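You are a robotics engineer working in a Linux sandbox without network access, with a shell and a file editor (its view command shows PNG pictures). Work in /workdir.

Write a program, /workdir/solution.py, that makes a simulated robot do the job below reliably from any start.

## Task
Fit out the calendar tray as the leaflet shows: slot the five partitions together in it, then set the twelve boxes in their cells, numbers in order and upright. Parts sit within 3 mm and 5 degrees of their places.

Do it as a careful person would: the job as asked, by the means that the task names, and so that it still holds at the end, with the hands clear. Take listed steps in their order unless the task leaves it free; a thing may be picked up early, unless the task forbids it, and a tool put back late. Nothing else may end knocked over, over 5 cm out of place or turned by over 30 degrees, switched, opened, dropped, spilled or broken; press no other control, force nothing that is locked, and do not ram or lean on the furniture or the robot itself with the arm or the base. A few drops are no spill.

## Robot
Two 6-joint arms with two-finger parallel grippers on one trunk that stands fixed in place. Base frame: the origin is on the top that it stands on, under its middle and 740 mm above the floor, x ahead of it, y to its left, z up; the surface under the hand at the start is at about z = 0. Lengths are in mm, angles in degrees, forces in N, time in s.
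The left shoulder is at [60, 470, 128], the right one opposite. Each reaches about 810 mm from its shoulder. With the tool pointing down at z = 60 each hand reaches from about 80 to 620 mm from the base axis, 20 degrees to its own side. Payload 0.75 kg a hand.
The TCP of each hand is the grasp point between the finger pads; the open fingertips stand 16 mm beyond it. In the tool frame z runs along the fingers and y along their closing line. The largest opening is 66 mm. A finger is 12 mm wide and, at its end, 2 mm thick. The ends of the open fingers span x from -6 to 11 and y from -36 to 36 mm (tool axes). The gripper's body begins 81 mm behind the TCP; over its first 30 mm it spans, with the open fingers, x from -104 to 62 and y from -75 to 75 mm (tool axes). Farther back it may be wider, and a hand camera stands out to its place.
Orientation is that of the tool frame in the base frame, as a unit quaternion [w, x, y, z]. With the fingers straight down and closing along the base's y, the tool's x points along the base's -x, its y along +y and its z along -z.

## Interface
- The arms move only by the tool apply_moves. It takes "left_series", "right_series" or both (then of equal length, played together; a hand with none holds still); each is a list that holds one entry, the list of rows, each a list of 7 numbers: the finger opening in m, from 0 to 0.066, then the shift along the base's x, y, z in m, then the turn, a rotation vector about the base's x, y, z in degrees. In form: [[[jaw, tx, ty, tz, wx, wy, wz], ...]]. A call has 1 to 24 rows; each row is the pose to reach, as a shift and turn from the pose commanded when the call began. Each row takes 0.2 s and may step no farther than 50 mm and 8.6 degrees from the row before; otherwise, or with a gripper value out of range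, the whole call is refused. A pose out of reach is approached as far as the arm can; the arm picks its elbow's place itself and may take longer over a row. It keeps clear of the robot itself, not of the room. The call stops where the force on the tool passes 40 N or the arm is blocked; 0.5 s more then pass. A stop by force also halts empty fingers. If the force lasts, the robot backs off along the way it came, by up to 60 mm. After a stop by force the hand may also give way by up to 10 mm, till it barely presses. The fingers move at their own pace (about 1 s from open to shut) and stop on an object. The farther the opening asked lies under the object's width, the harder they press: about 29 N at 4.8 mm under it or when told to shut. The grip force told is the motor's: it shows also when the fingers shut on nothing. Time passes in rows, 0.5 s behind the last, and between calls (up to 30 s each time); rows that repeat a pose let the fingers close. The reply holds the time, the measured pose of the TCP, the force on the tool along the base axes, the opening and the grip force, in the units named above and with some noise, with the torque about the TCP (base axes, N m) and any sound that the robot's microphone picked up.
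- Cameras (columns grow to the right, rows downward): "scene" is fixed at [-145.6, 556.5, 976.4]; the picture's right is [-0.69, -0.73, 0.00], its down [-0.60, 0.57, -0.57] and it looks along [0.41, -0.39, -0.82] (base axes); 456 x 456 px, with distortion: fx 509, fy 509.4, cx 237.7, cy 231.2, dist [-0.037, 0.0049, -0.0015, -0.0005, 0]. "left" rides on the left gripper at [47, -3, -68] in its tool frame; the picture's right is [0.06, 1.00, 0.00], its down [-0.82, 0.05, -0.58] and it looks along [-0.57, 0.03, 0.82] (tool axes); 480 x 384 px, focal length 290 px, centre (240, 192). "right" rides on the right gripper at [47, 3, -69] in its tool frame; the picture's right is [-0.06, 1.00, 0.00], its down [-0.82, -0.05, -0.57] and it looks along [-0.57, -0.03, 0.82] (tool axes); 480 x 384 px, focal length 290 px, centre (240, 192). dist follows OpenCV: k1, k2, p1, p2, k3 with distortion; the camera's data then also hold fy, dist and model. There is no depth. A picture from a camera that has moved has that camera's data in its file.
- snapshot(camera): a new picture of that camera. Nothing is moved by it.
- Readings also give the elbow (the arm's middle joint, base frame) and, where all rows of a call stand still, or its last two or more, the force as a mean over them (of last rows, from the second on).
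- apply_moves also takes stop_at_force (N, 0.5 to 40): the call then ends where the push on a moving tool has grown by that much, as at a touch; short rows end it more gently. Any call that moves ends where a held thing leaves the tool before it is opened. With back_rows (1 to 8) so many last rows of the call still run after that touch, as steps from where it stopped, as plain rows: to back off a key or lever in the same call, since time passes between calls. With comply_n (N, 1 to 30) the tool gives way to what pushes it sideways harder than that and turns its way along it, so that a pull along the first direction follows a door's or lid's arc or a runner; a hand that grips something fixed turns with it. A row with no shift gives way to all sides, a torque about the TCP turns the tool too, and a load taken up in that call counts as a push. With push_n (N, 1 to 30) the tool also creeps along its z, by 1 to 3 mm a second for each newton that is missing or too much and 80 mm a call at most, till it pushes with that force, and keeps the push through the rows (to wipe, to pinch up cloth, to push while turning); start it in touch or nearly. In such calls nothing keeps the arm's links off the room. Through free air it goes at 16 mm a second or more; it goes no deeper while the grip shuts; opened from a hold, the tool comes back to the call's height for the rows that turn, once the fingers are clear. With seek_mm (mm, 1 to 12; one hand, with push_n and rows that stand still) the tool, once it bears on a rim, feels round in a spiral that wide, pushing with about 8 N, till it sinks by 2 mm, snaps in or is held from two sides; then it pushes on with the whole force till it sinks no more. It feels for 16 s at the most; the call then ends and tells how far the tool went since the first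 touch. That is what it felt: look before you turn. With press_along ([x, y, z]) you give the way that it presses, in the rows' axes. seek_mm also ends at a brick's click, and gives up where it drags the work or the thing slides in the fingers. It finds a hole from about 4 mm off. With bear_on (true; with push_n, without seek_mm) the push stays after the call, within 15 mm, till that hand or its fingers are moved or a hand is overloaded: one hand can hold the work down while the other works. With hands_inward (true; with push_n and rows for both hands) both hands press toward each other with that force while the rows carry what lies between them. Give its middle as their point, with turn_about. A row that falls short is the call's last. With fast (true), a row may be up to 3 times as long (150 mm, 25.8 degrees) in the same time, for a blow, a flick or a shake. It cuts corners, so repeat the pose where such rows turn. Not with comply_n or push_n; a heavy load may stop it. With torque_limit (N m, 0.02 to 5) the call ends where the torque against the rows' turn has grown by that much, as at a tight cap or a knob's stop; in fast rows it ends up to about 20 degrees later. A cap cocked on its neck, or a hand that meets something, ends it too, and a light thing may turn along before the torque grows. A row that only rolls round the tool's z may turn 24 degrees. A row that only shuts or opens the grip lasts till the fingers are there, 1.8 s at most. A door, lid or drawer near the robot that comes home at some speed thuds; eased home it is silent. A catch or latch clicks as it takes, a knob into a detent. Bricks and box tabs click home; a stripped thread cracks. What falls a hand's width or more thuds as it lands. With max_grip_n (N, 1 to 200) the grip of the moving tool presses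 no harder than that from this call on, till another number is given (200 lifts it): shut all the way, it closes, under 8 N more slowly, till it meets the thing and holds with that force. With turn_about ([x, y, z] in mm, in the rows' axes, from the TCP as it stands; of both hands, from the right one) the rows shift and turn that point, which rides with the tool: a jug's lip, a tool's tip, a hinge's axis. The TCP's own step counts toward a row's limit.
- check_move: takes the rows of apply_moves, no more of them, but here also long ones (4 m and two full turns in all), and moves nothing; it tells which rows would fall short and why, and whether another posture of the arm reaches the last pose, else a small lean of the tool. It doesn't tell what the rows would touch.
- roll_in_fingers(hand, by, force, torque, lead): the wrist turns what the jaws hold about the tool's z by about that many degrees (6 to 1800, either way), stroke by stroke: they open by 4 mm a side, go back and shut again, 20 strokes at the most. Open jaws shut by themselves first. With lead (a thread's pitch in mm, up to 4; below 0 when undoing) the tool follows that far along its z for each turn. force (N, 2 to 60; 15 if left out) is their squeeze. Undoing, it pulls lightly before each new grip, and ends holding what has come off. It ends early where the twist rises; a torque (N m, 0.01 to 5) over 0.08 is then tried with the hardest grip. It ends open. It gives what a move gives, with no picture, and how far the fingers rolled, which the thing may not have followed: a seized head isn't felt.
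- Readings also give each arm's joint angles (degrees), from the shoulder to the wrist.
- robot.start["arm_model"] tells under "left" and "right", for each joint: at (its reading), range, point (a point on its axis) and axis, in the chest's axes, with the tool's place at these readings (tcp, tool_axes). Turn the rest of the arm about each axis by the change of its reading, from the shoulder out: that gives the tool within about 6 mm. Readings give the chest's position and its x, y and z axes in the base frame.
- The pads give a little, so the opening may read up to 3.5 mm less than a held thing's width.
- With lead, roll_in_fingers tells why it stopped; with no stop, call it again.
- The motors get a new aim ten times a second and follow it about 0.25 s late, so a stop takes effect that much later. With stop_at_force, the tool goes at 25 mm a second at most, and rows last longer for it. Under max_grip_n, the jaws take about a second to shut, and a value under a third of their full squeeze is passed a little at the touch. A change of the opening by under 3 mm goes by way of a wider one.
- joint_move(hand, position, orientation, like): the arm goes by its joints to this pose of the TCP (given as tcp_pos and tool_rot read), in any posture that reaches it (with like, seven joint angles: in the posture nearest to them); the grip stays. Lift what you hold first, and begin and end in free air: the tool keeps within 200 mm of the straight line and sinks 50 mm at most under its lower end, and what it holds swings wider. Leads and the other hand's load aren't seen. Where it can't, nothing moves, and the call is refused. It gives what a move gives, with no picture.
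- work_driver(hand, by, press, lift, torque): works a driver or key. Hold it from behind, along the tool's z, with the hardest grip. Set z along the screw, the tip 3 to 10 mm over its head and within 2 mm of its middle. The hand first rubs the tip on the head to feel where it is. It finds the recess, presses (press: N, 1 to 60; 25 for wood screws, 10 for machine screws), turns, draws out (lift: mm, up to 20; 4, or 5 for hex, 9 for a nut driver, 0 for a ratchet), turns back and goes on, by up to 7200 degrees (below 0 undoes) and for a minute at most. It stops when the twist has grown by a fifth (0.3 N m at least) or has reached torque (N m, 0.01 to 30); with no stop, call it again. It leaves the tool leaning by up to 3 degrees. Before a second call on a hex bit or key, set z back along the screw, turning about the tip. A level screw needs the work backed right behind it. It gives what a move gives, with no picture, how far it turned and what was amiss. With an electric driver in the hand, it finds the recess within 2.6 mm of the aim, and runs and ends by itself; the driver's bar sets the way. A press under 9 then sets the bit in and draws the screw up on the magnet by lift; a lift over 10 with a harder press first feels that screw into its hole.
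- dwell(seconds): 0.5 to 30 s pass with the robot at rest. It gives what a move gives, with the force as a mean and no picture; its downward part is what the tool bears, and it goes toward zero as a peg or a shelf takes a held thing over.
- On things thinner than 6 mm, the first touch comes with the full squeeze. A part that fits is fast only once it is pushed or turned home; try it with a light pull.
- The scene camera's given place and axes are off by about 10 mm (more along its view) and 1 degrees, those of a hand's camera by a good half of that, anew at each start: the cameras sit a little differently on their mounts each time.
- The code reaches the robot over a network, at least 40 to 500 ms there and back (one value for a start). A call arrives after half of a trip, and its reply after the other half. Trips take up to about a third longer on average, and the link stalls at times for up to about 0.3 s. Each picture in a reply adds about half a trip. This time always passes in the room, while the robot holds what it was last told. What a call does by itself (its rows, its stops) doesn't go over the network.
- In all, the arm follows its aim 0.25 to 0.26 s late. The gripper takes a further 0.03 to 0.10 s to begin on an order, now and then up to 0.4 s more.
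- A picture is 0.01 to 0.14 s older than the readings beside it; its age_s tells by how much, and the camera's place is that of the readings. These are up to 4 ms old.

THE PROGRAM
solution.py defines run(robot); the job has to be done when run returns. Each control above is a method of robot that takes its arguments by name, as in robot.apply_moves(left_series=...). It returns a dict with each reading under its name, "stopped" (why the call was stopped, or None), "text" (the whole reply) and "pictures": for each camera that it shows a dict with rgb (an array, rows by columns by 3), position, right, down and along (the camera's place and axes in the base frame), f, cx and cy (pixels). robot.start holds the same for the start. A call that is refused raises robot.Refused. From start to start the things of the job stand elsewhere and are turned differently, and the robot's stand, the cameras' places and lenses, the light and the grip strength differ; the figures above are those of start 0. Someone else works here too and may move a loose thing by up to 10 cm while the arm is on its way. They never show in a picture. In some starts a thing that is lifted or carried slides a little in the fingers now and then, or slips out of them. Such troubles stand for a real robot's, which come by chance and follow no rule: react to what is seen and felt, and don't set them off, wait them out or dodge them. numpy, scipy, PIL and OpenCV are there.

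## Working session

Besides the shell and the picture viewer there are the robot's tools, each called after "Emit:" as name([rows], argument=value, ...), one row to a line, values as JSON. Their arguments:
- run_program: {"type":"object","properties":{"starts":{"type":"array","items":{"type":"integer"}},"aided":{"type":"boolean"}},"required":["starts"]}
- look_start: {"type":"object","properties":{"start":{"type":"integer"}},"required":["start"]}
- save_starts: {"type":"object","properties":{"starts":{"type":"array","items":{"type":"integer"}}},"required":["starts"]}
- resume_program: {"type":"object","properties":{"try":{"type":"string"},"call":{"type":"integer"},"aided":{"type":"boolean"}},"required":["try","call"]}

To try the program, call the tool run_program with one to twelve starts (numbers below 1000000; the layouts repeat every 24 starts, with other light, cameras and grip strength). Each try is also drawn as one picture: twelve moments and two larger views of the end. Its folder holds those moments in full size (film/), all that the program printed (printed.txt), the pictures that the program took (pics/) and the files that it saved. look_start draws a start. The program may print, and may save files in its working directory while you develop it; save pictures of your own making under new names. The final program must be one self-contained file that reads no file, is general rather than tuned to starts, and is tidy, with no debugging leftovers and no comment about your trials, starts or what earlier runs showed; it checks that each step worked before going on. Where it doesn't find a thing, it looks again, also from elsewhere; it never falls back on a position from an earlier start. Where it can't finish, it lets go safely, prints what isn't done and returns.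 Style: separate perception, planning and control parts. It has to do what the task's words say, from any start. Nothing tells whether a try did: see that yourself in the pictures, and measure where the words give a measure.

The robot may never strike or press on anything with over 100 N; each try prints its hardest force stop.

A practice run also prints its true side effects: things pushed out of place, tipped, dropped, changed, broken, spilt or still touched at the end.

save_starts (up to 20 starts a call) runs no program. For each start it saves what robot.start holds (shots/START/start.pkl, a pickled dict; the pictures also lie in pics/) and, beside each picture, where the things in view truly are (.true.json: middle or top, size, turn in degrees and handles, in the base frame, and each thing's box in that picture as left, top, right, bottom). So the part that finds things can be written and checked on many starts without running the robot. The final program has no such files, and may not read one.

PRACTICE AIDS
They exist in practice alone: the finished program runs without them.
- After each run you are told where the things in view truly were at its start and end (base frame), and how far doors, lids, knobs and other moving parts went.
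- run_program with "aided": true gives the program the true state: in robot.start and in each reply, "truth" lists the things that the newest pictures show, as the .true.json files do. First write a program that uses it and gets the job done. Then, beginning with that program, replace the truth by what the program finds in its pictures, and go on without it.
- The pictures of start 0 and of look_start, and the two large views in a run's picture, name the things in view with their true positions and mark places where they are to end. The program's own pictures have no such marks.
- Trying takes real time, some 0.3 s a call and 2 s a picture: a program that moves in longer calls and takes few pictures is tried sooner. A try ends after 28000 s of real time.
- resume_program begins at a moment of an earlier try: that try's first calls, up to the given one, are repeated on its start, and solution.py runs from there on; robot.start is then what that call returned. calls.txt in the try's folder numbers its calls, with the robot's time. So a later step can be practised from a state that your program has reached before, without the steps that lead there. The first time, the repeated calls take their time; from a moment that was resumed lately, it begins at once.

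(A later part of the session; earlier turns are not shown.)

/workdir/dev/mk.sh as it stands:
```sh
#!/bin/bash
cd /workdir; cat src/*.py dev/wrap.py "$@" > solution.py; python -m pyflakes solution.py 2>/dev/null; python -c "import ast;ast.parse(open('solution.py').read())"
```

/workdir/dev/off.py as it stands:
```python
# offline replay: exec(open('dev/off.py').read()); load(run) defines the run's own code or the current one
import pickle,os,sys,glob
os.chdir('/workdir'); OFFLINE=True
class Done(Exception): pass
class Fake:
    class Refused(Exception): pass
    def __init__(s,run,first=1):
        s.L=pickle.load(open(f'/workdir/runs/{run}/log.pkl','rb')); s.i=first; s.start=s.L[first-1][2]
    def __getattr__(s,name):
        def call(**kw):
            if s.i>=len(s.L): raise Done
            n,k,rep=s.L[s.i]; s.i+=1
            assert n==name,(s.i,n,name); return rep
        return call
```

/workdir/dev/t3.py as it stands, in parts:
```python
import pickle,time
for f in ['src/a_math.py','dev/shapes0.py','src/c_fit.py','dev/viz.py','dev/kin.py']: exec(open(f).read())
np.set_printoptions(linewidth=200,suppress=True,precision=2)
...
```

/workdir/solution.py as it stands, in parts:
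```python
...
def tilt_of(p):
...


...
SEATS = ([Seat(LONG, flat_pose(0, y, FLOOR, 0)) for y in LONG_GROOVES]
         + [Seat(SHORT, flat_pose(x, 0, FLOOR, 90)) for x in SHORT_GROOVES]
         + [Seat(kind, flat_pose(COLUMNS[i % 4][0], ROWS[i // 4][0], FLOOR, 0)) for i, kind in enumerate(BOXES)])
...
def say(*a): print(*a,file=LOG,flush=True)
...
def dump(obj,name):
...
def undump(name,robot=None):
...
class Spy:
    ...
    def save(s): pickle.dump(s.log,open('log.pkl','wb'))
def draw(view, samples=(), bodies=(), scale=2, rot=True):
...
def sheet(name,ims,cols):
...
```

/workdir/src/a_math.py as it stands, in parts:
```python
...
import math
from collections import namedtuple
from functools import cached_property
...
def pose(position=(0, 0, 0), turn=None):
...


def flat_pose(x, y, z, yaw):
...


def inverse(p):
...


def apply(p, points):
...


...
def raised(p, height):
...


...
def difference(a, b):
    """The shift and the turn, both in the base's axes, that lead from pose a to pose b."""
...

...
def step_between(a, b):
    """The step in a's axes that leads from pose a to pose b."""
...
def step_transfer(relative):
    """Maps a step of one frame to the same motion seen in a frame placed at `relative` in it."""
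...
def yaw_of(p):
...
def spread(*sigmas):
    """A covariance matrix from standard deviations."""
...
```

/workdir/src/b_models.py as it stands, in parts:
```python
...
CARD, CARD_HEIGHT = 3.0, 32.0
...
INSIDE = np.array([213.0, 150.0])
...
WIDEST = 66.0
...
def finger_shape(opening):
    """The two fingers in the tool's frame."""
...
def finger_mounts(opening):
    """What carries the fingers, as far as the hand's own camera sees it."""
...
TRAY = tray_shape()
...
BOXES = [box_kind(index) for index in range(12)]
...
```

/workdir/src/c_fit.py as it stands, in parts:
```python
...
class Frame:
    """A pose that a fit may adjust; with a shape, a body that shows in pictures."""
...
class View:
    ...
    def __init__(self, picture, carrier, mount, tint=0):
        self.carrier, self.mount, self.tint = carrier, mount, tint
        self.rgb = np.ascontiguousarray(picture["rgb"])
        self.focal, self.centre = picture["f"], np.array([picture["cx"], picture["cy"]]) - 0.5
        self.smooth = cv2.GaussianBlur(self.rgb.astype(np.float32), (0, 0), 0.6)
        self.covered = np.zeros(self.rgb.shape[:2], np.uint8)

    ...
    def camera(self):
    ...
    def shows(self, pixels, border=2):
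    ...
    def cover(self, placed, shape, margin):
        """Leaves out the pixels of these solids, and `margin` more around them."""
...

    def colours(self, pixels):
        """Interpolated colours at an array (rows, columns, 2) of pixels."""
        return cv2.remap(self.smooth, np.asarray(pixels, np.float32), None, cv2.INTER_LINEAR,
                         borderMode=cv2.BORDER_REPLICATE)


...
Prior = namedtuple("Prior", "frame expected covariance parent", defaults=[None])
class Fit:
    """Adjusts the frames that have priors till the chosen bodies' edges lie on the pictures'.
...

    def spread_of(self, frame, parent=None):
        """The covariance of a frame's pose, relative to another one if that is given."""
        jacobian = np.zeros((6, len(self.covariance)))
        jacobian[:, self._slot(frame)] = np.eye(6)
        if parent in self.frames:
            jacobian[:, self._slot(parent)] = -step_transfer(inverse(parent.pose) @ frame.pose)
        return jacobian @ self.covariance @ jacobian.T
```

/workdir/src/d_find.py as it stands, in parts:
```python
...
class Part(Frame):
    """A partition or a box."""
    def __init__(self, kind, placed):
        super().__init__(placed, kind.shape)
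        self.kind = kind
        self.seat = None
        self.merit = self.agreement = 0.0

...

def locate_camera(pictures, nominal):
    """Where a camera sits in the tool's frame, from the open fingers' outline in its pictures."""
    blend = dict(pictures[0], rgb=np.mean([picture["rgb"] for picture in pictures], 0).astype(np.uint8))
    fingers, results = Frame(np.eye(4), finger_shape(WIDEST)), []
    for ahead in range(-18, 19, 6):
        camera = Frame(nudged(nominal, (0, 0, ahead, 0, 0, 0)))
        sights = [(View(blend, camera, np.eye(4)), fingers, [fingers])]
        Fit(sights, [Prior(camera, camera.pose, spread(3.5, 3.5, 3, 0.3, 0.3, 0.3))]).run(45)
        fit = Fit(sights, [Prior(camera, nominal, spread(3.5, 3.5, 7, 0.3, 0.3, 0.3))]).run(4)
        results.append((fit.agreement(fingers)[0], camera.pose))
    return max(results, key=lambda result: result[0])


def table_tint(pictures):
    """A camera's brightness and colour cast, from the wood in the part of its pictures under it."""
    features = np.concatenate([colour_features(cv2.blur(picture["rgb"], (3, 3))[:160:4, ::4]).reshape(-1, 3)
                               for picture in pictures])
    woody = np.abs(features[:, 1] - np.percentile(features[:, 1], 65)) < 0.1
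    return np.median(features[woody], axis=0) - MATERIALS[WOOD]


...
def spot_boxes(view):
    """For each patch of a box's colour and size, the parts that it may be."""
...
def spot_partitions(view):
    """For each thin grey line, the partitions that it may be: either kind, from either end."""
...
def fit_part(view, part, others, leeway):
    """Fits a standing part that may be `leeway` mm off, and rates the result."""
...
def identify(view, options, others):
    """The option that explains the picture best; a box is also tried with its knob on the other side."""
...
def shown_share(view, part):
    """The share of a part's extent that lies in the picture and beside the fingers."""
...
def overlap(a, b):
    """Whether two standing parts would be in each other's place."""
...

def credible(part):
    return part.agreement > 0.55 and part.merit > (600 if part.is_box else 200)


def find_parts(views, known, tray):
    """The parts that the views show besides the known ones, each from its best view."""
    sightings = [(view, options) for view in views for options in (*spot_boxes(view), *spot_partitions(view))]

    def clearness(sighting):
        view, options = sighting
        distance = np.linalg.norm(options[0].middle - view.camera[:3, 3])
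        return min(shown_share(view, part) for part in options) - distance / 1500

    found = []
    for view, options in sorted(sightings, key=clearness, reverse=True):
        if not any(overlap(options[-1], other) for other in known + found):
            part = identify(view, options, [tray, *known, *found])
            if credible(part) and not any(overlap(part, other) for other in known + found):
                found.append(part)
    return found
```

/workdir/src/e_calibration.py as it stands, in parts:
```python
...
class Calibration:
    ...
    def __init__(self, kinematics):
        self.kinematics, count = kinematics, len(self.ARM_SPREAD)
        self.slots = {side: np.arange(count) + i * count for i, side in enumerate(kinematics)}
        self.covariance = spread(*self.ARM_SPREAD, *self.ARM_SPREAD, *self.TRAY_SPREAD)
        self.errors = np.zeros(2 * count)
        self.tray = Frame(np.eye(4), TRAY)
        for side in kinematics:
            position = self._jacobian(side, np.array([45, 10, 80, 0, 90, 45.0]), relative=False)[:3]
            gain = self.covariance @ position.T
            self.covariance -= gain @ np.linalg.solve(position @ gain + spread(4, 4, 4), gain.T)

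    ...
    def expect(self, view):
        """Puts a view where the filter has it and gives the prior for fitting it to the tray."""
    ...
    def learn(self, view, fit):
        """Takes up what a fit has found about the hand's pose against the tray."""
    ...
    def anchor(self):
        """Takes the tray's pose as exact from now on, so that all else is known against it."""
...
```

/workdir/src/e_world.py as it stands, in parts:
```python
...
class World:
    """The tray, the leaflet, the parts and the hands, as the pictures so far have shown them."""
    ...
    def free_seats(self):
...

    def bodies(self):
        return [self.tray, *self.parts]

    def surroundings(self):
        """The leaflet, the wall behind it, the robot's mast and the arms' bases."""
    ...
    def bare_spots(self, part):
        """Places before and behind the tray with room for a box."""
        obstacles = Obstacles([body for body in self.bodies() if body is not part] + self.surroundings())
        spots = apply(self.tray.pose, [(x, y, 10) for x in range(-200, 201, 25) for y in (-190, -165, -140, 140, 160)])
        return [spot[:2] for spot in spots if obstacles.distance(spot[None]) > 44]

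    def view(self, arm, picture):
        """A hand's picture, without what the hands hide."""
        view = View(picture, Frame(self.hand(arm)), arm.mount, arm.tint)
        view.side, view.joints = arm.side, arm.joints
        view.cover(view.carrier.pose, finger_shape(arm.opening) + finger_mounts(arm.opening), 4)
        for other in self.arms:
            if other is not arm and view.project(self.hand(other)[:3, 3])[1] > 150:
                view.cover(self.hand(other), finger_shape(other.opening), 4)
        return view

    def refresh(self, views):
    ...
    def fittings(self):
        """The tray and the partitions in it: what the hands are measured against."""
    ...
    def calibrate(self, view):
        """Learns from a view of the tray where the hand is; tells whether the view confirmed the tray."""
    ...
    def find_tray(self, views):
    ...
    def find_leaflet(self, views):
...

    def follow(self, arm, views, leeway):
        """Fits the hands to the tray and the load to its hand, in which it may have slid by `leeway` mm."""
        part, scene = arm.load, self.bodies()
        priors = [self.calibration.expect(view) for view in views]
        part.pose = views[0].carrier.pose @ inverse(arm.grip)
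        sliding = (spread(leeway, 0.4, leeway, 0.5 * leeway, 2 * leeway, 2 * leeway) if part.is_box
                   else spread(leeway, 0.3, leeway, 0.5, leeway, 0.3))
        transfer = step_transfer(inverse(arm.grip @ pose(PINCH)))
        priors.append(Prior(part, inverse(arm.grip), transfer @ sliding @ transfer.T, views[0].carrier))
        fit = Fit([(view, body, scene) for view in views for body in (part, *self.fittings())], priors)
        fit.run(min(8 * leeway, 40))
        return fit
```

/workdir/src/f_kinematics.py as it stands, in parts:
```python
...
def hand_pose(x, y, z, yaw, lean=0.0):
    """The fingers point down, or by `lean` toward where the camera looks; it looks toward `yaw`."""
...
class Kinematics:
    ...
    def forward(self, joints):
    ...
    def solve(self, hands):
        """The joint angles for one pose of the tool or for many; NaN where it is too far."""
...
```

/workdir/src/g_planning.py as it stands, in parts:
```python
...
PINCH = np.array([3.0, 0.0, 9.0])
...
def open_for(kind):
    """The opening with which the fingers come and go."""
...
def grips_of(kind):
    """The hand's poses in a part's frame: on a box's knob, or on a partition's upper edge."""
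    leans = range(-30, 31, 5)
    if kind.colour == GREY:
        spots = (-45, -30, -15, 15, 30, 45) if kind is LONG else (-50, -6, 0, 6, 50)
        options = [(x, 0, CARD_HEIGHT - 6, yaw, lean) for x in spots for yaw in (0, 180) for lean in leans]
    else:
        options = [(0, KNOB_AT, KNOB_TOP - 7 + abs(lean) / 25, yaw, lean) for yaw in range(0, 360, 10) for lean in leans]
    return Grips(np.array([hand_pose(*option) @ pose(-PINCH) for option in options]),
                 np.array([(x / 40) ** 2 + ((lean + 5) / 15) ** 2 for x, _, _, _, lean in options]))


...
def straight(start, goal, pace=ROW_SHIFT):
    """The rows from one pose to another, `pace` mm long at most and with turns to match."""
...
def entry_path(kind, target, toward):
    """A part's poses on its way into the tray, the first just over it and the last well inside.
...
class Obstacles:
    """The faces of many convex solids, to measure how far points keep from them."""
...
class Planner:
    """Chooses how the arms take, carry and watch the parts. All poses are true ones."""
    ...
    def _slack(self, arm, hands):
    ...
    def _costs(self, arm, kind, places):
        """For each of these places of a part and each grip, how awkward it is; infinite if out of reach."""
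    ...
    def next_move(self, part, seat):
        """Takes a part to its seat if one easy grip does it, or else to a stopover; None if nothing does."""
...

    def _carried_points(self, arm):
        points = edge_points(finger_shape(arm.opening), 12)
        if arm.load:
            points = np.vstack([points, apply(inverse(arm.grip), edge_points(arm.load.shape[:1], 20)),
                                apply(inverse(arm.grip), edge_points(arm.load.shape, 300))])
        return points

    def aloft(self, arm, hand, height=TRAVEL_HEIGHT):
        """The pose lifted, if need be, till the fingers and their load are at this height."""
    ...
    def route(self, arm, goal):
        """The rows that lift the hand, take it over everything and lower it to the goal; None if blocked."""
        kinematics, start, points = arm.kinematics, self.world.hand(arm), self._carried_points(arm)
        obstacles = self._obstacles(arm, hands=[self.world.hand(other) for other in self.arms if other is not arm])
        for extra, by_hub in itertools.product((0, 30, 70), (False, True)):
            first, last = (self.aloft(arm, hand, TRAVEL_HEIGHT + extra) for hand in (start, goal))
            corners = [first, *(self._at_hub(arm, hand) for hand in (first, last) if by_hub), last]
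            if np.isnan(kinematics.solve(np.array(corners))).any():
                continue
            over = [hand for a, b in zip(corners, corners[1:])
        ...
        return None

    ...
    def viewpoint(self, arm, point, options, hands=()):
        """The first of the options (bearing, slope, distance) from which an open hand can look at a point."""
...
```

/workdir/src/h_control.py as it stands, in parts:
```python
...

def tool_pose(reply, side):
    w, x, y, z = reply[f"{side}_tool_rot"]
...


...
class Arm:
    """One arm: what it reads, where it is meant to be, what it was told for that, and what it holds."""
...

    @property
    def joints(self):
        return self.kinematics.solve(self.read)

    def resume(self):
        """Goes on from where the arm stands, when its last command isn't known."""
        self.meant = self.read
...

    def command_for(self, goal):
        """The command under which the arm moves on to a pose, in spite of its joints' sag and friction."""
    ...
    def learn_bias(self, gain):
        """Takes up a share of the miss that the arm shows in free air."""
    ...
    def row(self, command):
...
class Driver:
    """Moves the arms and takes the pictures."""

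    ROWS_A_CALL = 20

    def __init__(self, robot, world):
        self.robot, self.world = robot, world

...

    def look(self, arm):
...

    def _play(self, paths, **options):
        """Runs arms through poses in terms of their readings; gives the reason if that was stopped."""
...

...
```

```bash
cd /workdir; python - <<'E'
import re
def sub(f,a,b):
    s=open(f).read(); assert s.count(a)==1,(f,a,s.count(a)); open(f,'w').write(s.replace(a,b))
# ---- control
s=open('src/h_control.py').read()
i=s.index('    def _play(self')
s=s[:i]+'''    def _play(self, paths):
        """Runs arms through poses in terms of their readings."""
        commands = {}
        for arm, path in paths.items():
            corners = [arm.told, *(arm.command_for(goal) for goal in path + path[-1:])]
            commands[arm] = [row for a, b in zip(corners, corners[1:]) for row in straight(a, b)]
        count = max(len(rows) for rows in commands.values())
        for first in range(0, count, self.ROWS_A_CALL):
            series = {}
            for arm, rows in commands.items():
                rows = (rows + rows[-1:] * count)[first:min(first + self.ROWS_A_CALL, count)]
                series[f"{arm.side}_series"], arm.told = [[arm.row(row) for row in rows]], rows[-1]
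            reply = self.robot.apply_moves(**series)
            for arm in self.world.arms:
                arm.read, arm.opening = tool_pose(reply, arm.side), reply[f"{arm.side}_opening"]
            if reply["stopped"]:
                for arm in paths:
                    arm.resume()
                raise Trouble(f"the move was stopped: {reply['stopped']}")

    def _reading_for(self, arm, hand):
        return arm.kinematics.forward(self.world.calibration.joints(arm.side, hand))

    def meant(self, arm):
        """The true pose that the hand is meant to have."""
        return self.world.calibration.hand(arm.side, arm.kinematics.solve(arm.meant))

    def travel(self, routes):
        """Takes arms through free air along routes of true poses."""
        self._play({arm: [self._reading_for(arm, hand) for hand in route] for arm, route in routes.items()})
        for arm in routes:
            arm.learn_bias(0.8)

    def glide(self, arm, hands, pace=3.0):
        """Takes a hand through true poses by `pace` mm a row; it may bear on things."""
        corners = [arm.meant, *(self._reading_for(arm, hand) for hand in hands)]
        self._play({arm: [row for a, b in zip(corners, corners[1:]) for row in straight(a, b, pace)]})

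    def lower(self, arm, hand, heights, aiming=False):
        """Comes down over a true pose through these heights, in free air correcting its aim at each."""
        for height in heights:
            self.glide(arm, [raised(hand, height)])
            if arm.read[2, 3] - arm.meant[2, 3] > self.BLOCKED_LAG:
                raise Trouble("something is in the way")
            if aiming:
                arm.learn_bias(0.6)

    def lift(self, arm, height):
        """Goes straight up from where the hand stands, slowly at first."""
        hand, arm.meant = self.world.hand(arm), arm.read
        self.glide(arm, [raised(hand, min(height, 10))])
        if height > 10:
            self.glide(arm, [raised(hand, height)], pace=6)

    def set_jaw(self, arm, opening):
        """Opens or shuts the fingers with the joints at ease."""
        arm.jaw, arm.heading = opening, np.zeros(6)
        self._play({arm: [arm.meant] * 2})
'''
s=s.replace("    ROWS_A_CALL = 20\n","    ROWS_A_CALL = 20\n    BLOCKED_LAG = 7.0\n")
s=s.replace('def tool_pose(reply, side):','''class Trouble(Exception):
    """A step didn't work."""


def tool_pose(reply, side):''')
s=s.replace('''    def resume(self):''','''    def posed(self, x, y, z, yaw, lean):
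        """A pose that is given for the right hand, mirrored for the left one."""
        return hand_pose(x, y * self.sign, z, yaw * self.sign, lean)

    def resume(self):''')
open('src/h_control.py','w').write(s)
# ---- planning
sub('src/g_planning.py','KNOB_TOP - 7 + abs(lean) / 25','KNOB_TOP - 5.5 + abs(lean) / 25')
sub('src/g_planning.py','for hand in (start, goal))\n            corners','for hand in (start, raised(goal, 10)))\n            corners')
# ---- world
sub('src/e_world.py','''    def follow(self, arm''','''    def others(self, part):
        return [body for body in self.bodies() if body is not part]

    def refine(self, view, part):
        """Fits a standing part where it is believed to be; tells whether it is there."""
        for leeway in (3, 7):
            trial = fit_part(view, Part(part.kind, part.pose), self.others(part), leeway)
            if trial.agreement > 0.7:
                part.pose = trial.pose
                return True
        return False

    def update(self, views, doubted=None):
        """Forgets the loose parts that aren't where the views should show them, and finds those not known."""
        for part in [part for part in self.parts if not part.seat]:
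            clear = [view for view in views if clearness(view, [part]) > 0.7]
            if part is doubted or clear and not any(self.refine(view, part) for view in clear):
                self.parts.remove(part)
        self.parts += find_parts(views, self.parts, self.tray)

    def follow(self, arm''')
sub('src/e_world.py','Obstacles([body for body in self.bodies() if body is not part] + self.surroundings())','Obstacles(self.others(part) + self.surroundings())')
s=open('src/d_find.py').read()
i=s.index('def find_parts(')
s=s[:i]+'''def clearness(view, options):
    """Rates how wholly and from how near a view shows what may be any of these parts."""
    distance = np.linalg.norm(options[0].middle - view.camera[:3, 3])
    return min(shown_share(view, part) for part in options) - distance / 1500


def over_tray(point, tray):
    return np.all(np.abs(apply(inverse(tray.pose), point)[:2]) < INSIDE / 2 + 6 * CARD)


def find_parts(views, known, tray):
    """The parts that the views show standing on the table besides the known ones, each from its best view."""
    sightings = [(view, options) for view in views for options in (*spot_boxes(view), *spot_partitions(view))]
    found = []
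    for view, options in sorted(sightings, key=lambda sighting: -clearness(*sighting)):
        if not over_tray(options[-1].middle, tray) and not any(overlap(options[-1], other) for other in known + found):
            part = identify(view, options, [tray, *known, *found])
            if credible(part) and not any(overlap(part, other) for other in known + found):
                found.append(part)
    return found
'''
open('src/d_find.py','w').write(s)
E
cat > src/i_job.py <<'E'


# =====================================================================================
# The job
# =====================================================================================

# Poses (x, y, z, yaw, lean) of the right hand.
REST = (250, -350, 240, 0, 0)
SURVEY = [(300, -190, 280, -165, -20), (340, -170, 280, 150, -20), (220, -270, 280, 100, -20),
          (380, -270, 280, 70, -10), (380, -390, 280, 30, -10), (360, -510, 280, -10, -15), (260, -350, 280, -95, -15)]


class Job:
    TRIES_A_SEAT, TRIES_AN_ENTRY = 8, 6

    def __init__(self, robot):
        self.arms = [Arm(side, robot.start) for side in ("left", "right")]
        self.world = World(self.arms)
        self.planner, self.driver = Planner(self.arms, self.world), Driver(robot, self.world)

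    # ---- Getting about and looking

    def other(self, arm):
        return self.arms[1 - self.arms.index(arm)]

    def go(self, goals):
        routes = {arm: self.planner.route(arm, goal) for arm, goal in goals.items()}
        if not all(routes.values()):
            raise Trouble("there is no free way")
        self.driver.travel(routes)

    def rest(self, *arms):
        goals = {arm: arm.posed(*REST) for arm in arms}
        goals = {arm: goal for arm, goal in goals.items() if np.linalg.norm(difference(arm.read, goal)[:3]) > 40}
        if goals:
            self.go(goals)

    def aim_camera(self, arm, point, options, hands=()):
        """Takes a hand to the first of these viewpoints that it can get to; tells whether there was one."""
        arm.jaw = WIDEST
        for hand in itertools.islice(self.planner.viewpoint(arm, point, options, hands), 5):
            route = self.planner.route(arm, hand)
            if route:
                self.driver.travel({arm: route})
                return True
        return False

    def look_at(self, point, options):
        """A view of a point by the nearer hand that can take one."""
        for arm in sorted(self.arms, key=lambda arm: np.linalg.norm(point - arm.kinematics.shoulder)):
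            if not arm.load:
                if not self.other(arm).load:
                    self.rest(self.other(arm))
                if self.aim_camera(arm, point, options):
                    return self.driver.look(arm)
        raise Trouble("there is no place to look from")

    def scan(self, turn):
        """Views of the whole table, with the hands turned by so many degrees from their usual way."""
        views = []
        for x, y, z, yaw, lean in SURVEY:
            routes = {arm: self.planner.route(arm, arm.posed(x, y, z, yaw + turn, lean)) for arm in self.arms}
            routes = {arm: route for arm, route in routes.items() if route}
            if routes:
                self.driver.travel(routes)
                views += [self.driver.look(arm) for arm in routes]
        self.rest(*self.arms)
        return views

    def survey(self):
        """Finds the cameras' true places, the tray, the arms' errors, the leaflet and the parts."""
        self.rest(*self.arms)
        views = self.scan(0)
        for arm in self.arms:
            own = [view for view in views if view.side == arm.side]
            arm.mount, arm.tint = locate_camera(own, arm.mount), table_tint(own)
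            for view in own:
                view.mount, view.tint = arm.mount, arm.tint
                view.cover_fingers(WIDEST)
        if not self.world.find_tray(views) and not self.world.find_tray(self.scan(20)):
            raise Trouble("the tray isn't to be seen")
        for arm in self.arms:
            for bearing, distance in ((40, 290), (90, 250), (130, 270), (0, 220)):
                options = [(arm.sign * (bearing + aside), slope, distance)
                           for aside in (0, 15, -15) for slope in (60, 50, 70)]
                if self.aim_camera(arm, self.world.tray.pose[:3, 3], options):
                    self.world.calibrate(self.driver.look(arm))
            self.rest(arm)
        self.world.calibration.anchor()
        self.world.refresh(views)
        self.world.find_leaflet(views)
        self.world.update(views)

    def find(self, kind):
        """A loose part of this kind that has just been seen from close by."""
        for attempt in range(6):
            known = self.world.loose(kind)
            if known:
                part = min(known, key=lambda part: self.planner.awkwardness(part))
                turns = np.roll((90, -90, 60, -60, 120, -120, 30, -30, 150, -150, 0, 180), -2 * attempt)
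                view = self.look_at(part.middle, [(yaw_of(part.pose) + turn, slope, distance)
                                                  for distance in (230, 290) for turn in turns for slope in (55, 65, 45)])
                if self.world.recognise(view, part) and part.kind is kind:
                    return part
            else:
                self.world.update(self.scan(15 * (-1) ** attempt))
        raise Trouble(f"no {kind.name} is to be seen")

    # ---- Handling

    def pick(self, part, move):
        arm, driver = move.arm, self.driver
        self.rest(self.other(arm))
        arm.jaw, believed = WIDEST, part.pose
        self.go({arm: self.planner.aloft(arm, part.pose @ move.grip)})
        if not self.world.refine(driver.look(arm), part) or np.abs(step_between(believed, part.pose)).max() > 12:
            raise Trouble("it isn't where it was")
        arm.jaw, hand = open_for(part.kind), part.pose @ move.grip
        driver.lower(arm, hand, (26, 15, 6), aiming=True)
        driver.lower(arm, hand, (0,))
        driver.set_jaw(arm, 0)
        arm.load, arm.grip, part.seat = part, inverse(part.pose) @ self.world.hand(arm), None
        self.check_grip(arm)
        driver.lift(arm, 36)
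        self.check_grip(arm)

    @staticmethod
    def check_grip(arm):
        if not arm.holds:
            raise Trouble("it isn't in the fingers")

    def sight(self, arm, watchers, leeway):
        """Measures the load against the tray, and with that its place in the hand."""
        self.check_grip(arm)
        if not self.world.track(arm, [self.driver.look(each) for each in (arm, *watchers)], leeway):
            raise Trouble("it can't be made out in the hand")

    def post_watcher(self, arm, target):
        """Puts the other hand where it sees a partition from the side, which the holding hand doesn't."""
        options = [(yaw_of(target) + turn, slope, distance) for distance in (240, 280, 320) for slope in (45, 35)
                   for turn in (60, -60, 120, -120, 45, -45, 135, -135, 30, -30, 150, -150)]
        hands = [raised(target @ arm.grip, height) for height in (0, 40, 80)]
        posted = self.aim_camera(self.other(arm), apply(target, (0, 0, 45)), options, hands)
        return [self.other(arm)] if posted else []

    def insert(self, arm, watchers, target, attempt):
        """One try at bringing the load into its place in the tray."""
        driver, path = self.driver, self.planner.entry(arm, target, attempt)
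        driver.lower(arm, path[0] @ arm.grip, (12,), aiming=True)
        self.sight(arm, watchers, leeway=3)
        driver.lower(arm, path[0] @ arm.grip, (5, 0), aiming=True)
        driver.glide(arm, [placed @ arm.grip for placed in path[1:]], pace=2)
        driver.lower(arm, target @ arm.grip, (14, 6, -2))
        self.sight(arm, watchers, leeway=2)
        if not sits_at(arm.load.pose, target):
            raise Trouble("it hasn't gone home")

    def set_down(self, arm, target):
        """Stands a box on the table."""
        self.driver.lower(arm, target @ arm.grip, (55,), aiming=True)
        self.sight(arm, [], leeway=3)
        self.driver.lower(arm, target @ arm.grip, (35, 18, 8), aiming=True)
        self.driver.lower(arm, target @ arm.grip, (-1.5,))

    def place(self, move):
        arm, part, target = move.arm, move.arm.load, move.target
        self.go({arm: self.planner.aloft(arm, target @ arm.grip)})
        if move.seat is None:
            self.set_down(arm, target)
        else:
            watchers = [] if part.is_box else self.post_watcher(arm, target)
            for attempt in range(self.TRIES_AN_ENTRY):
                try:
                    self.insert(arm, watchers, target, attempt)
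                    break
                except Trouble:
                    if not arm.holds or attempt + 1 == self.TRIES_AN_ENTRY:
                        raise
                    self.driver.lift(arm, (target @ arm.grip)[2, 3] + 62 - self.world.hand(arm)[2, 3])
        part.pose, part.seat = target, move.seat
        self.let_go(arm)

    def let_go(self, arm):
        self.driver.set_jaw(arm, open_for(arm.load.kind))
        arm.load = None
        self.driver.lift(arm, 36)

    def recover(self):
        """Frees the hands after a trouble."""
        for arm in self.arms:
            if arm.load and arm.holds:
                raise SystemExit("holding")
            if arm.load:
                self.let_go(arm)

    def fill(self, seat):
        part = self.find(seat.kind)
        while part.seat is not seat:
            move = self.planner.next_move(part, seat)
            if move is None:
                raise Trouble("no hand can take it there")
            self.pick(part, move)
            self.place(move)

    def run(self):
        self.survey()
        self.work()

    def work(self):
        tries = Counter()
        while True:
            seats = [seat for seat in self.world.free_seats() if tries[seat] < self.TRIES_A_SEAT]
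            if not seats:
                break
            tries[seats[0]] += 1
            try:
                self.fill(seats[0])
            except Trouble as trouble:
                print(f"{seats[0].kind.name}: {trouble}")
                self.recover()
        self.rest(*self.arms)
E
python - <<'E'
def sub(f,a,b):
    s=open(f).read(); assert s.count(a)==1,(f,a,s.count(a)); open(f,'w').write(s.replace(a,b))
sub('src/a_math.py','import namedtuple','import Counter, namedtuple')
sub('src/c_fit.py','''    def colours(self, pixels):''','''    def cover_fingers(self, opening):
        self.covered[:] = 0
        self.cover(self.carrier.pose, finger_shape(opening) + finger_mounts(opening), 4)

    def colours(self, pixels):''')
sub('src/e_world.py','view.cover(view.carrier.pose, finger_shape(arm.opening) + finger_mounts(arm.opening), 4)','view.cover_fingers(arm.opening)')
sub('src/d_find.py','''def locate_camera(pictures, nominal):
    """Where a camera sits in the tool's frame, from the open fingers' outline in its pictures."""
    blend = dict(pictures[0], rgb=np.mean([picture["rgb"] for picture in pictures], 0).astype(np.uint8))
''','''def locate_camera(views, nominal):
    """Where a camera sits in the tool's frame, from the open fingers' outline in its views."""
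    blend = dict(views[0].picture, rgb=np.mean([view.picture["rgb"] for view in views], 0).astype(np.uint8))
''')
sub('src/d_find.py','return max(results, key=lambda result: result[0])\n\n\ndef table_tint(pictures):','return max(results, key=lambda result: result[0])[1]\n\n\ndef table_tint(views):')
sub('src/d_find.py','''cv2.blur(picture["rgb"], (3, 3))[:160:4, ::4]).reshape(-1, 3)
                               for picture in pictures])''','''cv2.blur(view.rgb, (3, 3))[:160:4, ::4]).reshape(-1, 3)
                               for view in views])''')
sub('src/d_find.py','[view.picture["rgb"] for view in views]','[view.rgb for view in views]')
sub('src/c_fit.py','self.carrier, self.mount, self.tint = carrier, mount, tint','self.picture, self.carrier, self.mount, self.tint = picture, carrier, mount, tint')
sub('src/d_find.py','''        super().__init__(placed, kind.shape)
        self.kind = kind
        self.seat = None
''','''        super().__init__(placed, kind.shape)
        self.kind, self.seat = kind, None
''')
sub('src/d_find.py','''def credible(part):''','''def sits_at(placed, target):
    miss = step_between(target, placed)
    return np.linalg.norm(miss[:3]) < 2.5 and np.linalg.norm(miss[3:]) < 3


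def credible(part):''')
sub('src/e_calibration.py','self.tray = Frame(np.eye(4), TRAY)','self.tray = Frame(pose((0, 0, -100)), TRAY)')
sub('src/e_world.py','''    def update(self, views, doubted''','''    def recognise(self, view, part):
        """Finds out anew what a loose part is and how it stands; if it is gone, what else the view shows."""
        if part.is_box:
            options = [Part(kind, part.pose @ flat_pose(0, 0, 0, turn))
                       for kind in BOXES if kind.colour == part.kind.colour for turn in (0, 90)]
        else:
            options = [Part(kind, part.pose @ pose((along, 0, 0)))
                       for kind in (LONG, SHORT) for along in (0, -15, 15, -30, 30)]
        best = fit_part(view, identify(view, options, self.others(part)), self.others(part), leeway=2)
        if best.agreement < 0.7 or not credible(best):
            self.update([view], doubted=part)
            return False
        part.kind, part.shape, part.pose = best.kind, best.shape, best.pose
        return True

    def update(self, views, doubted''')
sub('src/e_world.py','''    def bodies(self):''','''    def loose(self, kind):
        return [part for part in self.parts if part.kind is kind and not part.seat]

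    def bodies(self):''')
s=open('src/e_world.py').read()
i=s.index('    def follow(self')
s=s[:i]+'''    def _fit_load(self, arm, views, leeway):
        """Fits the hands to the tray and the load to its hand, in which it may have slid by `leeway` mm."""
        part, scene = arm.load, self.bodies()
        priors = [self.calibration.expect(view) for view in views]
        part.pose = views[0].carrier.pose @ inverse(arm.grip)
        sliding = (spread(leeway, 0.4, leeway, 0.5 * leeway, 2 * leeway, 2 * leeway) if part.is_box
                   else spread(leeway, 0.3, leeway, 0.5, leeway, 0.3))
        transfer = step_transfer(inverse(arm.grip @ pose(PINCH)))
        priors.append(Prior(part, inverse(arm.grip), transfer @ sliding @ transfer.T, views[0].carrier))
        fit = Fit([(view, body, scene) for view in views for body in (part, *self.fittings())], priors)
        return fit.run(min(8 * leeway, 45))

    def track(self, arm, views, leeway):
        """Measures the hands and the load, the holding hand's view first; tells whether the views agreed."""
        for allowed in (leeway, 2.5 * leeway):
            fit = self._fit_load(arm, views, allowed)
            if all(fit.confirms(body, view) for body in (arm.load, self.tray) for view in views):
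                for view in views:
                    self.calibration.learn(view, fit)
                arm.grip = inverse(arm.load.pose) @ self.hand(arm)
                return True
        return False
'''
open('src/e_world.py','w').write(s)
sub('src/c_fit.py','''    def spread_of(self''','''    def confirms(self, body, view):
        """Whether the view bears out the body's outline, as far as it shows any."""
        agreement, outline = self.agreement(body, view)
        return agreement > 0.6 or outline < 15

    def spread_of(self''')
sub('src/h_control.py','''    def posed(self''','''    @property
    def holds(self):
        """Whether the shut fingers stand as far apart as they do on the load."""
        return self.load is not None and abs(self.opening - (12.5 if self.load.is_box else 2.6)) < 1.8

    def posed(self''')
sub('src/g_planning.py','''    def _carried_points(self''','''    def awkwardness(self, part):
        return min(self._costs(arm, part.kind, [part.pose]).min() for arm in self.arms)

    def entry(self, arm, target, attempt):
        """The load's way into the tray; the end that leads changes from one attempt to the next."""
        shoulder = arm.kinematics.shoulder
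        paths = [entry_path(arm.load.kind, target, toward) for toward in (2 * target[:3, 3] - shoulder, shoulder)]
        paths = [path for path in paths if self._slack(arm, raised(path[0] @ arm.grip, 12)) > 1] or paths[1:]
        return paths[attempt % len(paths)]

    def _carried_points(self''')
E
grep -n "opening" runs/013_start0/dev.txt | head -3; python - <<'E'
import pickle,glob
for r in ('013_start0','014_start0','013_start2'):
    L=pickle.load(open(f'/workdir/runs/{r}/log.pkl','rb'))
    print(sorted({rep[s+'_opening'] for n,k,rep in L if 'time_s' in rep and 'left_opening' in rep for s in ('left','right') if rep[s+'_opening']<15}))
E
```

```text
[1.8, 2.1, 2.2]
[1.7, 1.8, 1.9, 12.2]
[1.9, 2.0]
```

```bash
cd /workdir; wc -l src/*.py; grep -n "def holds" -A4 src/h_control.py; grep -n "def track\|def recognise\|def update\|def refine" src/e_world.py; grep -n "def entry\b\|def awkwardness" src/g_planning.py; cat src/*.py > /tmp/all.py; python -m pyflakes /tmp/all.py; python -c "import ast;ast.parse(open('/tmp/all.py').read())"; echo ok
```

```text
  106 src/a_math.py
  141 src/b_models.py
  336 src/c_fit.py
  199 src/d_find.py
   85 src/e_calibration.py
  146 src/e_world.py
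   74 src/f_kinematics.py
  211 src/g_planning.py
  146 src/h_control.py
  221 src/i_job.py
 1665 total
39:    def holds(self):
40-        """Whether the shut fingers stand as far apart as they do on the load."""
41-        return self.load is not None and abs(self.opening - (12.5 if self.load.is_box else 2.6)) < 1.8
42-
43-    def posed(self, x, y, z, yaw, lean):
93:    def refine(self, view, part):
102:    def recognise(self, view, part):
117:    def update(self, views, doubted=None):
137:    def track(self, arm, views, leeway):
157:    def awkwardness(self, part):
160:    def entry(self, arm, target, attempt):
ok
python3.13: No module named pyflakes
```

```bash
cd /workdir; cat > dev/hooks.py <<'E'
import builtins
def show(name,views,fit=None,bodies=()):
    sheet(name+'.png',[draw(v,fit.samples if fit else (),bodies,scale=2) for v in views],min(len(views),2))
ST={'r':None,'stat':Counter()}
def N(): return ST['r'].n
def hook(cls,name):
    def deco(f):
        old=getattr(cls,name); setattr(cls,name,lambda s,*a,**k: f(old,s,*a,**k))
    return deco
@hook(Driver,'_play')
def _(old,s,paths,**kw):
    try: return old(s,paths,**kw)
    finally:
        for a in paths: say(f'   [{N()}] {a.side[0]} at',a.read[:3,3],'miss',difference(a.meant,a.read),'F',np.round(s.robot.last[a.side+'_force']).astype(int),a.opening,*(['rel',step_between(ST['t'],s.world.hand(a)@inverse(a.grip))] if a.load and ST.get('t') is not None else []))
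@hook(World,'_fit_load')
def _(old,s,arm,views,leeway):
    g0=arm.grip; f=old(s,arm,views,leeway); p=arm.load
    say(f'  [{N()}] follow',leeway,np.array([f.agreement(b,v) for v in views for b in (p,s.tray)]).ravel(),'slid',step_between(inverse(g0),inverse(views[0].carrier.pose)@p.pose),'rel',step_between(ST['t'],p.pose) if ST.get('t') is not None else '')
    if not all(f.confirms(b,v) for b in (p,s.tray) for v in views) or ST.get('pics'): show(f'{N()}follow{leeway}',views,f)
    return f
@hook(World,'refine')
def _(old,s,v,p):
    p0=p.pose; r=old(s,v,p); say(f'  [{N()}] refine',p.kind.name,r,step_between(p0,p.pose))
    if not r or ST.get('pics'): show(f'{N()}refine',[v],None,[p])
    return r
@hook(World,'recognise')
def _(old,s,v,p):
    p0,k=p.pose,p.kind; r=old(s,v,p); say(f'  [{N()}] recognise',k.name,'->',p.kind.name,r,step_between(p0,p.pose))
    if not r or k is not p.kind or ST.get('pics'): show(f'{N()}recognise',[v],None,[p]); ST['stat']['notthere' if not r else 'otherkind' if k is not p.kind else 'pics']+=1
    return r
@hook(World,'update')
def _(old,s,views,doubted=None):
    b=list(s.parts); old(s,views,doubted)
    say(f'  [{N()}] update: gone',[p.kind.name for p in b if p not in s.parts],'new',[(p.kind.name,*np.round(p.pose[:2,3]).astype(int).tolist(),round(yaw_of(p.pose)),round(float(p.agreement),2)) for p in s.parts if p not in b])
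@hook(World,'calibrate')
def _(old,s,v):
    r=old(s,v); say('  calibrate',v.side,r); return r
@hook(Job,'pick')
def _(old,s,part,move):
    ST['t']=None; say(f'== [{N()}]',part.kind.name,move.arm.side,'from',part.pose[:2,3],round(yaw_of(part.pose)),'to',move.target[:2,3],'seat' if move.seat else 'table','grip',move.grip[:3,3],'lean',round(180-tilt_of(move.grip)))
    old(s,part,move)
@hook(Job,'place')
def _(old,s,move):
    ST['t']=move.target; old(s,move); ST['t']=None
@hook(Job,'insert')
def _(old,s,arm,watchers,target,attempt):
    key=('B' if arm.load.is_box else 'P')+str(attempt)
    try: old(s,arm,watchers,target,attempt); ST['stat'][key+'+']+=1
    except Trouble as t: say(f'  [{N()}] INSERT FAILED',t); ST['stat'][key+'-']+=1; raise
@hook(Job,'fill')
def _(old,s,seat):
    try: old(s,seat)
    except Trouble as t: say(f'[{N()}] TROUBLE',seat.kind.name,t); raise
    dump((N(),s),f'ck{SEATS.index(seat)}.pkl')
@hook(Job,'survey')
def _(old,s):
    old(s); say('survey: tray',s.world.tray.pose[:3,3],len(s.world.parts),'parts'); dump((N(),s),'ck_survey.pkl')
def dev_run(robot,body,ck=None):
    r=ST['r']=Spy(robot); t0=time.process_time()
    if ck: r.n,j=undump('/workdir/runs/'+ck,r)
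    else: j=Job(r)
    try: body(j)
    except BaseException: say(traceback.format_exc()); print(traceback.format_exc()[-400:])
    finally:
        r.save(); print('free',len(j.world.free_seats()),'calls',r.n,'cpu',round(time.process_time()-t0),dict(sorted(ST['stat'].items())))
E
cat > dev/full.py <<'E'
def run(robot): dev_run(robot,lambda j:j.run())
E
dev/mk.sh dev/hooks.py dev/full.py; cat > dev/t23.py <<'E'
# offline smoke test of the survey on an old log
exec(open('/workdir/dev/off.py').read())
exec(open('solution.py').read())
os.chdir('/tmp')
st=pickle.load(open('/workdir/shots/0/start.pkl','rb'))
n,j0=undump('/workdir/runs/014_start0/ck4.pkl',None)
class R: start=st
j=Job(R())
for x,y,z,yaw,lean in [REST]+SURVEY: print([len(j.planner.route(a,a.posed(x,y,z,yaw,lean)) or []) for a in j.arms],end=' ')
for a in j0.arms:
  for bearing, distance in ((40, 290), (90, 250), (130, 270), (0, 220)):
    options = [(a.sign * (bearing + aside), slope, distance) for aside in (0, 15, -15) for slope in (60, 50, 70)]
    h=next(j0.planner.viewpoint(a,j0.world.tray.pose[:3,3],options),None); print(a.side,bearing,None if h is None else h[:3,3])
E
python dev/t23.py
```

```text
[8, 10] [29, 29] [31, 23] [16, 16] [12, 12] [9, 12] [13, 16] [16, 15] left 40 [263.57 127.14 194.18]
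left 90 [328.88 135.11 159.54]
left 130 [375.83 126.07 176.86]
left 0 [277.19  73.76 133.56]
right 40 [263.13  11.76 196.7 ]
right 90 [331.11   4.64 162.06]
right 130 [362.97   3.87 179.38]
right 0 [274.75  66.18 136.08]
```

Emit:
run_program(starts=[0,3,4,6], aided=true)

```text
start 0: the program ran to its end; ended at 240 s after 132 calls; force stops 0; side effects: calendar long1 is still touched; picture: runs/015_start0/film.png
truly, at the start (base frame, mm): long partition middle [440.0, 395.0, 21.0], turned -102.0 degrees; long partition middle [475.0, 388.0, 21.0], turned -102.0 degrees; short partition middle [401.0, -223.0, 21.0], turned -87.0 degrees; short partition middle [437.0, -221.0, 21.0], turned -87.0 degrees; short partition middle [473.0, -219.0, 21.0], turned -87.0 degrees; number one box middle [474.0, -67.0, 26.0], turned 38.0 degrees; number two box middle [245.0, 292.0, 26.0], turned 142.0 degrees; number three box middle [511.0, -353.0, 26.0], turned 52.0 degrees; number four box middle [226.0, -267.0, 26.0], turned 1.0 degrees; number five box middle [161.0, 117.0, 26.0], turned 85.0 degrees; number six box middle [302.0, -155.0, 26.0], turned -115.0 degrees; number seven box middle [461.0, 219.0, 26.0], turned 120.0 degrees; number eight box middle [485.0, 26.0, 26.0], turned 174.0 degrees; number nine box middle [131.0, -87.0, 26.0], turned -97.0 degrees; number ten box middle [232.0, 442.0, 26.0], turned -118.0 degrees; number eleven box middle [370.0, -355.0, 26.0], turned 74.0 degrees
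truly, at the end (base frame, mm): long partition middle [440.0, 395.0, 21.0], turned -102.0 degrees; long partition middle [347.0, 71.0, 26.0], turned 90.0 degrees; short partition middle [401.0, -223.0, 21.0], turned -87.0 degrees; short partition middle [437.0, -221.0, 21.0], turned -87.0 degrees; short partition middle [473.0, -219.0, 21.0], turned -87.0 degrees; number one box middle [474.0, -67.0, 26.0], turned 38.0 degrees; number two box middle [245.0, 292.0, 26.0], turned 142.0 degrees; number three box middle [511.0, -353.0, 26.0], turned 52.0 degrees; number four box middle [226.0, -267.0, 26.0], turned 1.0 degrees; number five box middle [161.0, 117.0, 26.0], turned 85.0 degrees; number six box middle [302.0, -155.0, 26.0], turned -115.0 degrees; number seven box middle [461.0, 219.0, 26.0], turned 120.0 degrees; number eight box middle [485.0, 26.0, 26.0], turned 174.0 degrees; number nine box middle [131.0, -87.0, 26.0], turned -97.0 degrees; number ten box middle [232.0, 442.0, 26.0], turned -118.0 degrees; number eleven box middle [370.0, -355.0, 26.0], turned 74.0 degrees
long partition: it can't be made out in the hand
~^^^
  File "solution.py", line 1790, in <lambda>
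    def run(robot): dev_run(robot,lambda j:j.run())
                                           ~~~~~^^
  File "solution.py", line 1651, in run
    self.work()
    ~~~~~~~~~^^
  File "solution.py", line 1664, in work
    self.recover()
    ~~~~~~~~~~~~^^
  File "solution.py", line 1636, in recover
    raise SystemExit("holding")
SystemExit: holding

free 17 calls 132 cpu 13 {'P0-': 1, 'P1-': 1, 'P2-': 1, 'P3-': 1, 'P4-': 1, 'P5-': 1}

start 3: the program ran to its end; ended at 147 s after 89 calls; force stops 0; side effects: calendar long0 is still touched; picture: runs/015_start3/film.png
truly, at the start (base frame, mm): long partition middle [441.0, 343.0, 21.0], turned -92.0 degrees; long partition middle [477.0, 342.0, 21.0], turned -92.0 degrees; short partition middle [414.0, -216.0, 21.0], turned -77.0 degrees; short partition middle [449.0, -208.0, 21.0], turned -77.0 degrees; short partition middle [484.0, -201.0, 21.0], turned -77.0 degrees; number one box middle [171.0, -229.0, 26.0], turned 44.0 degrees; number two box middle [196.0, 235.0, 26.0], turned -81.0 degrees; number three box middle [125.0, -346.0, 26.0], turned 91.0 degrees; number four box middle [133.0, 6.0, 26.0], turned -178.0 degrees; number five box middle [304.0, 284.0, 26.0], turned 75.0 degrees; number six box middle [304.0, -200.0, 26.0], turned 84.0 degrees; number seven box middle [197.0, 548.0, 26.0], turned -46.0 degrees; number eight box middle [220.0, 381.0, 26.0], turned -20.0 degrees; number nine box middle [447.0, -46.0, 26.0], turned -178.0 degrees; number ten box middle [364.0, 497.0, 26.0], turned -82.0 degrees; number eleven box middle [289.0, -347.0, 26.0], turned 96.0 degrees
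truly, at the end (base frame, mm): long partition middle [347.0, 68.0, 86.0], turned 89.0 degrees; long partition middle [478.0, 342.0, 21.0], turned -91.0 degrees; short partition middle [414.0, -216.0, 21.0], turned -77.0 degrees; short partition middle [449.0, -208.0, 21.0], turned -77.0 degrees; short partition middle [484.0, -201.0, 21.0], turned -77.0 degrees; number one box middle [171.0, -229.0, 26.0], turned 44.0 degrees; number two box middle [196.0, 235.0, 26.0], turned -81.0 degrees; number three box middle [125.0, -346.0, 26.0], turned 91.0 degrees; number four box middle [133.0, 6.0, 26.0], turned -178.0 degrees; number five box middle [304.0, 284.0, 26.0], turned 75.0 degrees; number six box middle [304.0, -200.0, 26.0], turned 84.0 degrees; number seven box middle [197.0, 548.0, 26.0], turned -46.0 degrees; number eight box middle [220.0, 381.0, 26.0], turned -20.0 degrees; number nine box middle [447.0, -46.0, 26.0], turned -178.0 degrees; number ten box middle [364.0, 497.0, 26.0], turned -82.0 degrees; number eleven box middle [289.0, -347.0, 26.0], turned 96.0 degrees
long partition: it can't be made out in the hand
~^^^
  File "solution.py", line 1790, in <lambda>
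    def run(robot): dev_run(robot,lambda j:j.run())
                                           ~~~~~^^
  File "solution.py", line 1651, in run
    self.work()
    ~~~~~~~~~^^
  File "solution.py", line 1664, in work
    self.recover()
    ~~~~~~~~~~~~^^
  File "solution.py", line 1636, in recover
    raise SystemExit("holding")
SystemExit: holding

free 17 calls 89 cpu 12 {'P0-': 1, 'P1-': 1, 'P2-': 1, 'P3-': 1, 'P4-': 1, 'P5-': 1}

start 4: the program ran to its end; ended at 1456 s after 618 calls; force stops 0; side effects: calendar nine is still touched; picture: runs/015_start4/film.png
truly, at the start (base frame, mm): long partition middle [411.0, 349.0, 21.0], turned -105.0 degrees; long partition middle [446.0, 339.0, 21.0], turned -105.0 degrees; short partition middle [447.0, -281.0, 21.0], turned -98.0 degrees; short partition middle [482.0, -287.0, 21.0], turned -98.0 degrees; short partition middle [518.0, -292.0, 21.0], turned -98.0 degrees; number one box middle [57.0, -327.0, 26.0], turned -39.0 degrees; number two box middle [278.0, 232.0, 26.0], turned 176.0 degrees; number three box middle [239.0, -246.0, 26.0], turned -102.0 degrees; number four box middle [259.0, -163.0, 26.0], turned 171.0 degrees; number five box middle [122.0, 53.0, 26.0], turned 140.0 degrees; number six box middle [300.0, -482.0, 26.0], turned 7.0 degrees; number seven box middle [339.0, 524.0, 26.0], turned -4.0 degrees; number eight box middle [181.0, -29.0, 26.0], turned -64.0 degrees; number nine box middle [107.0, -137.0, 26.0], turned 9.0 degrees; number ten box middle [212.0, 311.0, 26.0], turned -97.0 degrees; number eleven box middle [428.0, -415.0, 26.0], turned 81.0 degrees
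truly, at the end (base frame, mm): long partition middle [301.0, 21.0, 26.0], turned 90.0 degrees; long partition middle [348.0, 21.0, 26.0], turned 90.0 degrees; short partition middle [325.0, 80.0, 26.0], turned 180.0 degrees; short partition middle [325.0, 21.0, 26.0], turned 180.0 degrees; short partition middle [325.0, -38.0, 26.0], turned 180.0 degrees; number one box middle [375.0, 104.0, 35.0], turned -90.0 degrees; number two box middle [375.0, 50.0, 36.0], turned -90.0 degrees; number three box middle [375.0, -8.0, 36.0], turned -90.0 degrees; number four box middle [376.0, -63.0, 36.0], turned -90.0 degrees; number five box middle [325.0, 104.0, 35.0], turned -90.0 degrees; number six box middle [325.0, 50.0, 35.0], turned -90.0 degrees; number seven box middle [325.0, -9.0, 36.0], turned -90.0 degrees; number eight box middle [325.0, -63.0, 36.0], turned -90.0 degrees; number nine box middle [275.0, 104.0, 35.0], turned -90.0 degrees; number ten box middle [212.0, 311.0, 26.0], turned -97.0 degrees; number eleven box middle [428.0, -415.0, 26.0], turned 81.0 degrees
box 6: it isn't where it was
box 9: it hasn't gone home
~^^^
  File "solution.py", line 1790, in <lambda>
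    def run(robot): dev_run(robot,lambda j:j.run())
                                           ~~~~~^^
  File "solution.py", line 1651, in run
    self.work()
    ~~~~~~~~~^^
  File "solution.py", line 1664, in work
    self.recover()
    ~~~~~~~~~~~~^^
  File "solution.py", line 1636, in recover
    raise SystemExit("holding")
SystemExit: holding

free 4 calls 618 cpu 34 {'B0+': 5, 'B0-': 4, 'B1+': 3, 'B1-': 1, 'B2-': 1, 'B3-': 1, 'B4-': 1, 'B5-': 1, 'P0+': 2, 'P0-': 3, 'P1+': 2, 'P1-': 1, 'P2-': 1, 'P3-': 1, 'P4+': 1, 'notthere': 1}

start 6: the program ran to its end; ended at 565 s after 306 calls; force stops 0; side effects: calendar one is still touched; picture: runs/015_start6/film.png
truly, at the start (base frame, mm): long partition middle [451.0, 282.0, 21.0], turned -89.0 degrees; long partition middle [487.0, 283.0, 21.0], turned -89.0 degrees; short partition middle [344.0, -293.0, 21.0], turned -82.0 degrees; short partition middle [379.0, -288.0, 21.0], turned -82.0 degrees; short partition middle [415.0, -284.0, 21.0], turned -82.0 degrees; number one box middle [253.0, -298.0, 26.0], turned -99.0 degrees; number two box middle [236.0, 285.0, 26.0], turned 169.0 degrees; number three box middle [480.0, -79.0, 26.0], turned 34.0 degrees; number four box middle [141.0, -284.0, 26.0], turned -101.0 degrees; number five box middle [313.0, 272.0, 26.0], turned -47.0 degrees; number six box middle [350.0, -420.0, 26.0], turned -147.0 degrees; number seven box middle [293.0, 421.0, 26.0], turned 114.0 degrees; number eight box middle [275.0, 166.0, 26.0], turned -80.0 degrees; number nine box middle [233.0, -474.0, 26.0], turned 179.0 degrees; number ten box middle [144.0, 32.0, 26.0], turned -176.0 degrees; number eleven box middle [127.0, -112.0, 26.0],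 turned 31.0 degrees
truly, at the end (base frame, mm): long partition middle [451.0, 282.0, 21.0], turned -89.0 degrees; long partition middle [487.0, 283.0, 21.0], turned -89.0 degrees; short partition middle [326.0, -89.0, 26.0], turned -180.0 degrees; short partition middle [326.0, -29.0, 26.0], turned -180.0 degrees; short partition middle [325.0, 30.0, 26.0], turned 180.0 degrees; number one box middle [375.0, 54.0, 36.0], turned -90.0 degrees; number two box middle [236.0, 285.0, 26.0], turned 169.0 degrees; number three box middle [480.0, -79.0, 26.0], turned 34.0 degrees; number four box middle [141.0, -284.0, 26.0], turned -101.0 degrees; number five box middle [313.0, 272.0, 26.0], turned -47.0 degrees; number six box middle [350.0, -420.0, 26.0], turned -147.0 degrees; number seven box middle [293.0, 421.0, 26.0], turned 114.0 degrees; number eight box middle [275.0, 166.0, 26.0], turned -80.0 degrees; number nine box middle [233.0, -474.0, 26.0], turned 179.0 degrees; number ten box middle [144.0, 32.0, 26.0], turned -176.0 degrees; number eleven box middle [127.0, -112.0, 26.0], turned 31.0 degrees
long partition: it isn't where it was
long partition: it isn't where it was
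long partition: it isn't where it was
long partition: it isn't where it was
long partition: it isn't where it was
long partition: it isn't where it was
long partition: it isn't where it was
long partition: it isn't where it was
long partition: it isn't where it was
long partition: it isn't where it was
long partition: it isn't where it was
long partition: it isn't where it was
long partition: it isn't where it was
long partition: it isn't where it was
long partition: it isn't where it was
long partition: it isn't where it was
box 1: it hasn't gone home
~^^^
  File "solution.py", line 1790, in <lambda>
    def run(robot): dev_run(robot,lambda j:j.run())
                                           ~~~~~^^
  File "solution.py", line 1651, in run
    self.work()
    ~~~~~~~~~^^
  File "solution.py", line 1664, in work
    self.recover()
    ~~~~~~~~~~~~^^
  File "solution.py", line 1636, in recover
    raise SystemExit("holding")
SystemExit: holding

free 14 calls 306 cpu 24 {'B0-': 1, 'B1-': 1, 'B2-': 1, 'B3-': 1, 'B4-': 1, 'B5-': 1, 'P0+': 1, 'P0-': 2, 'P1+': 2}
```

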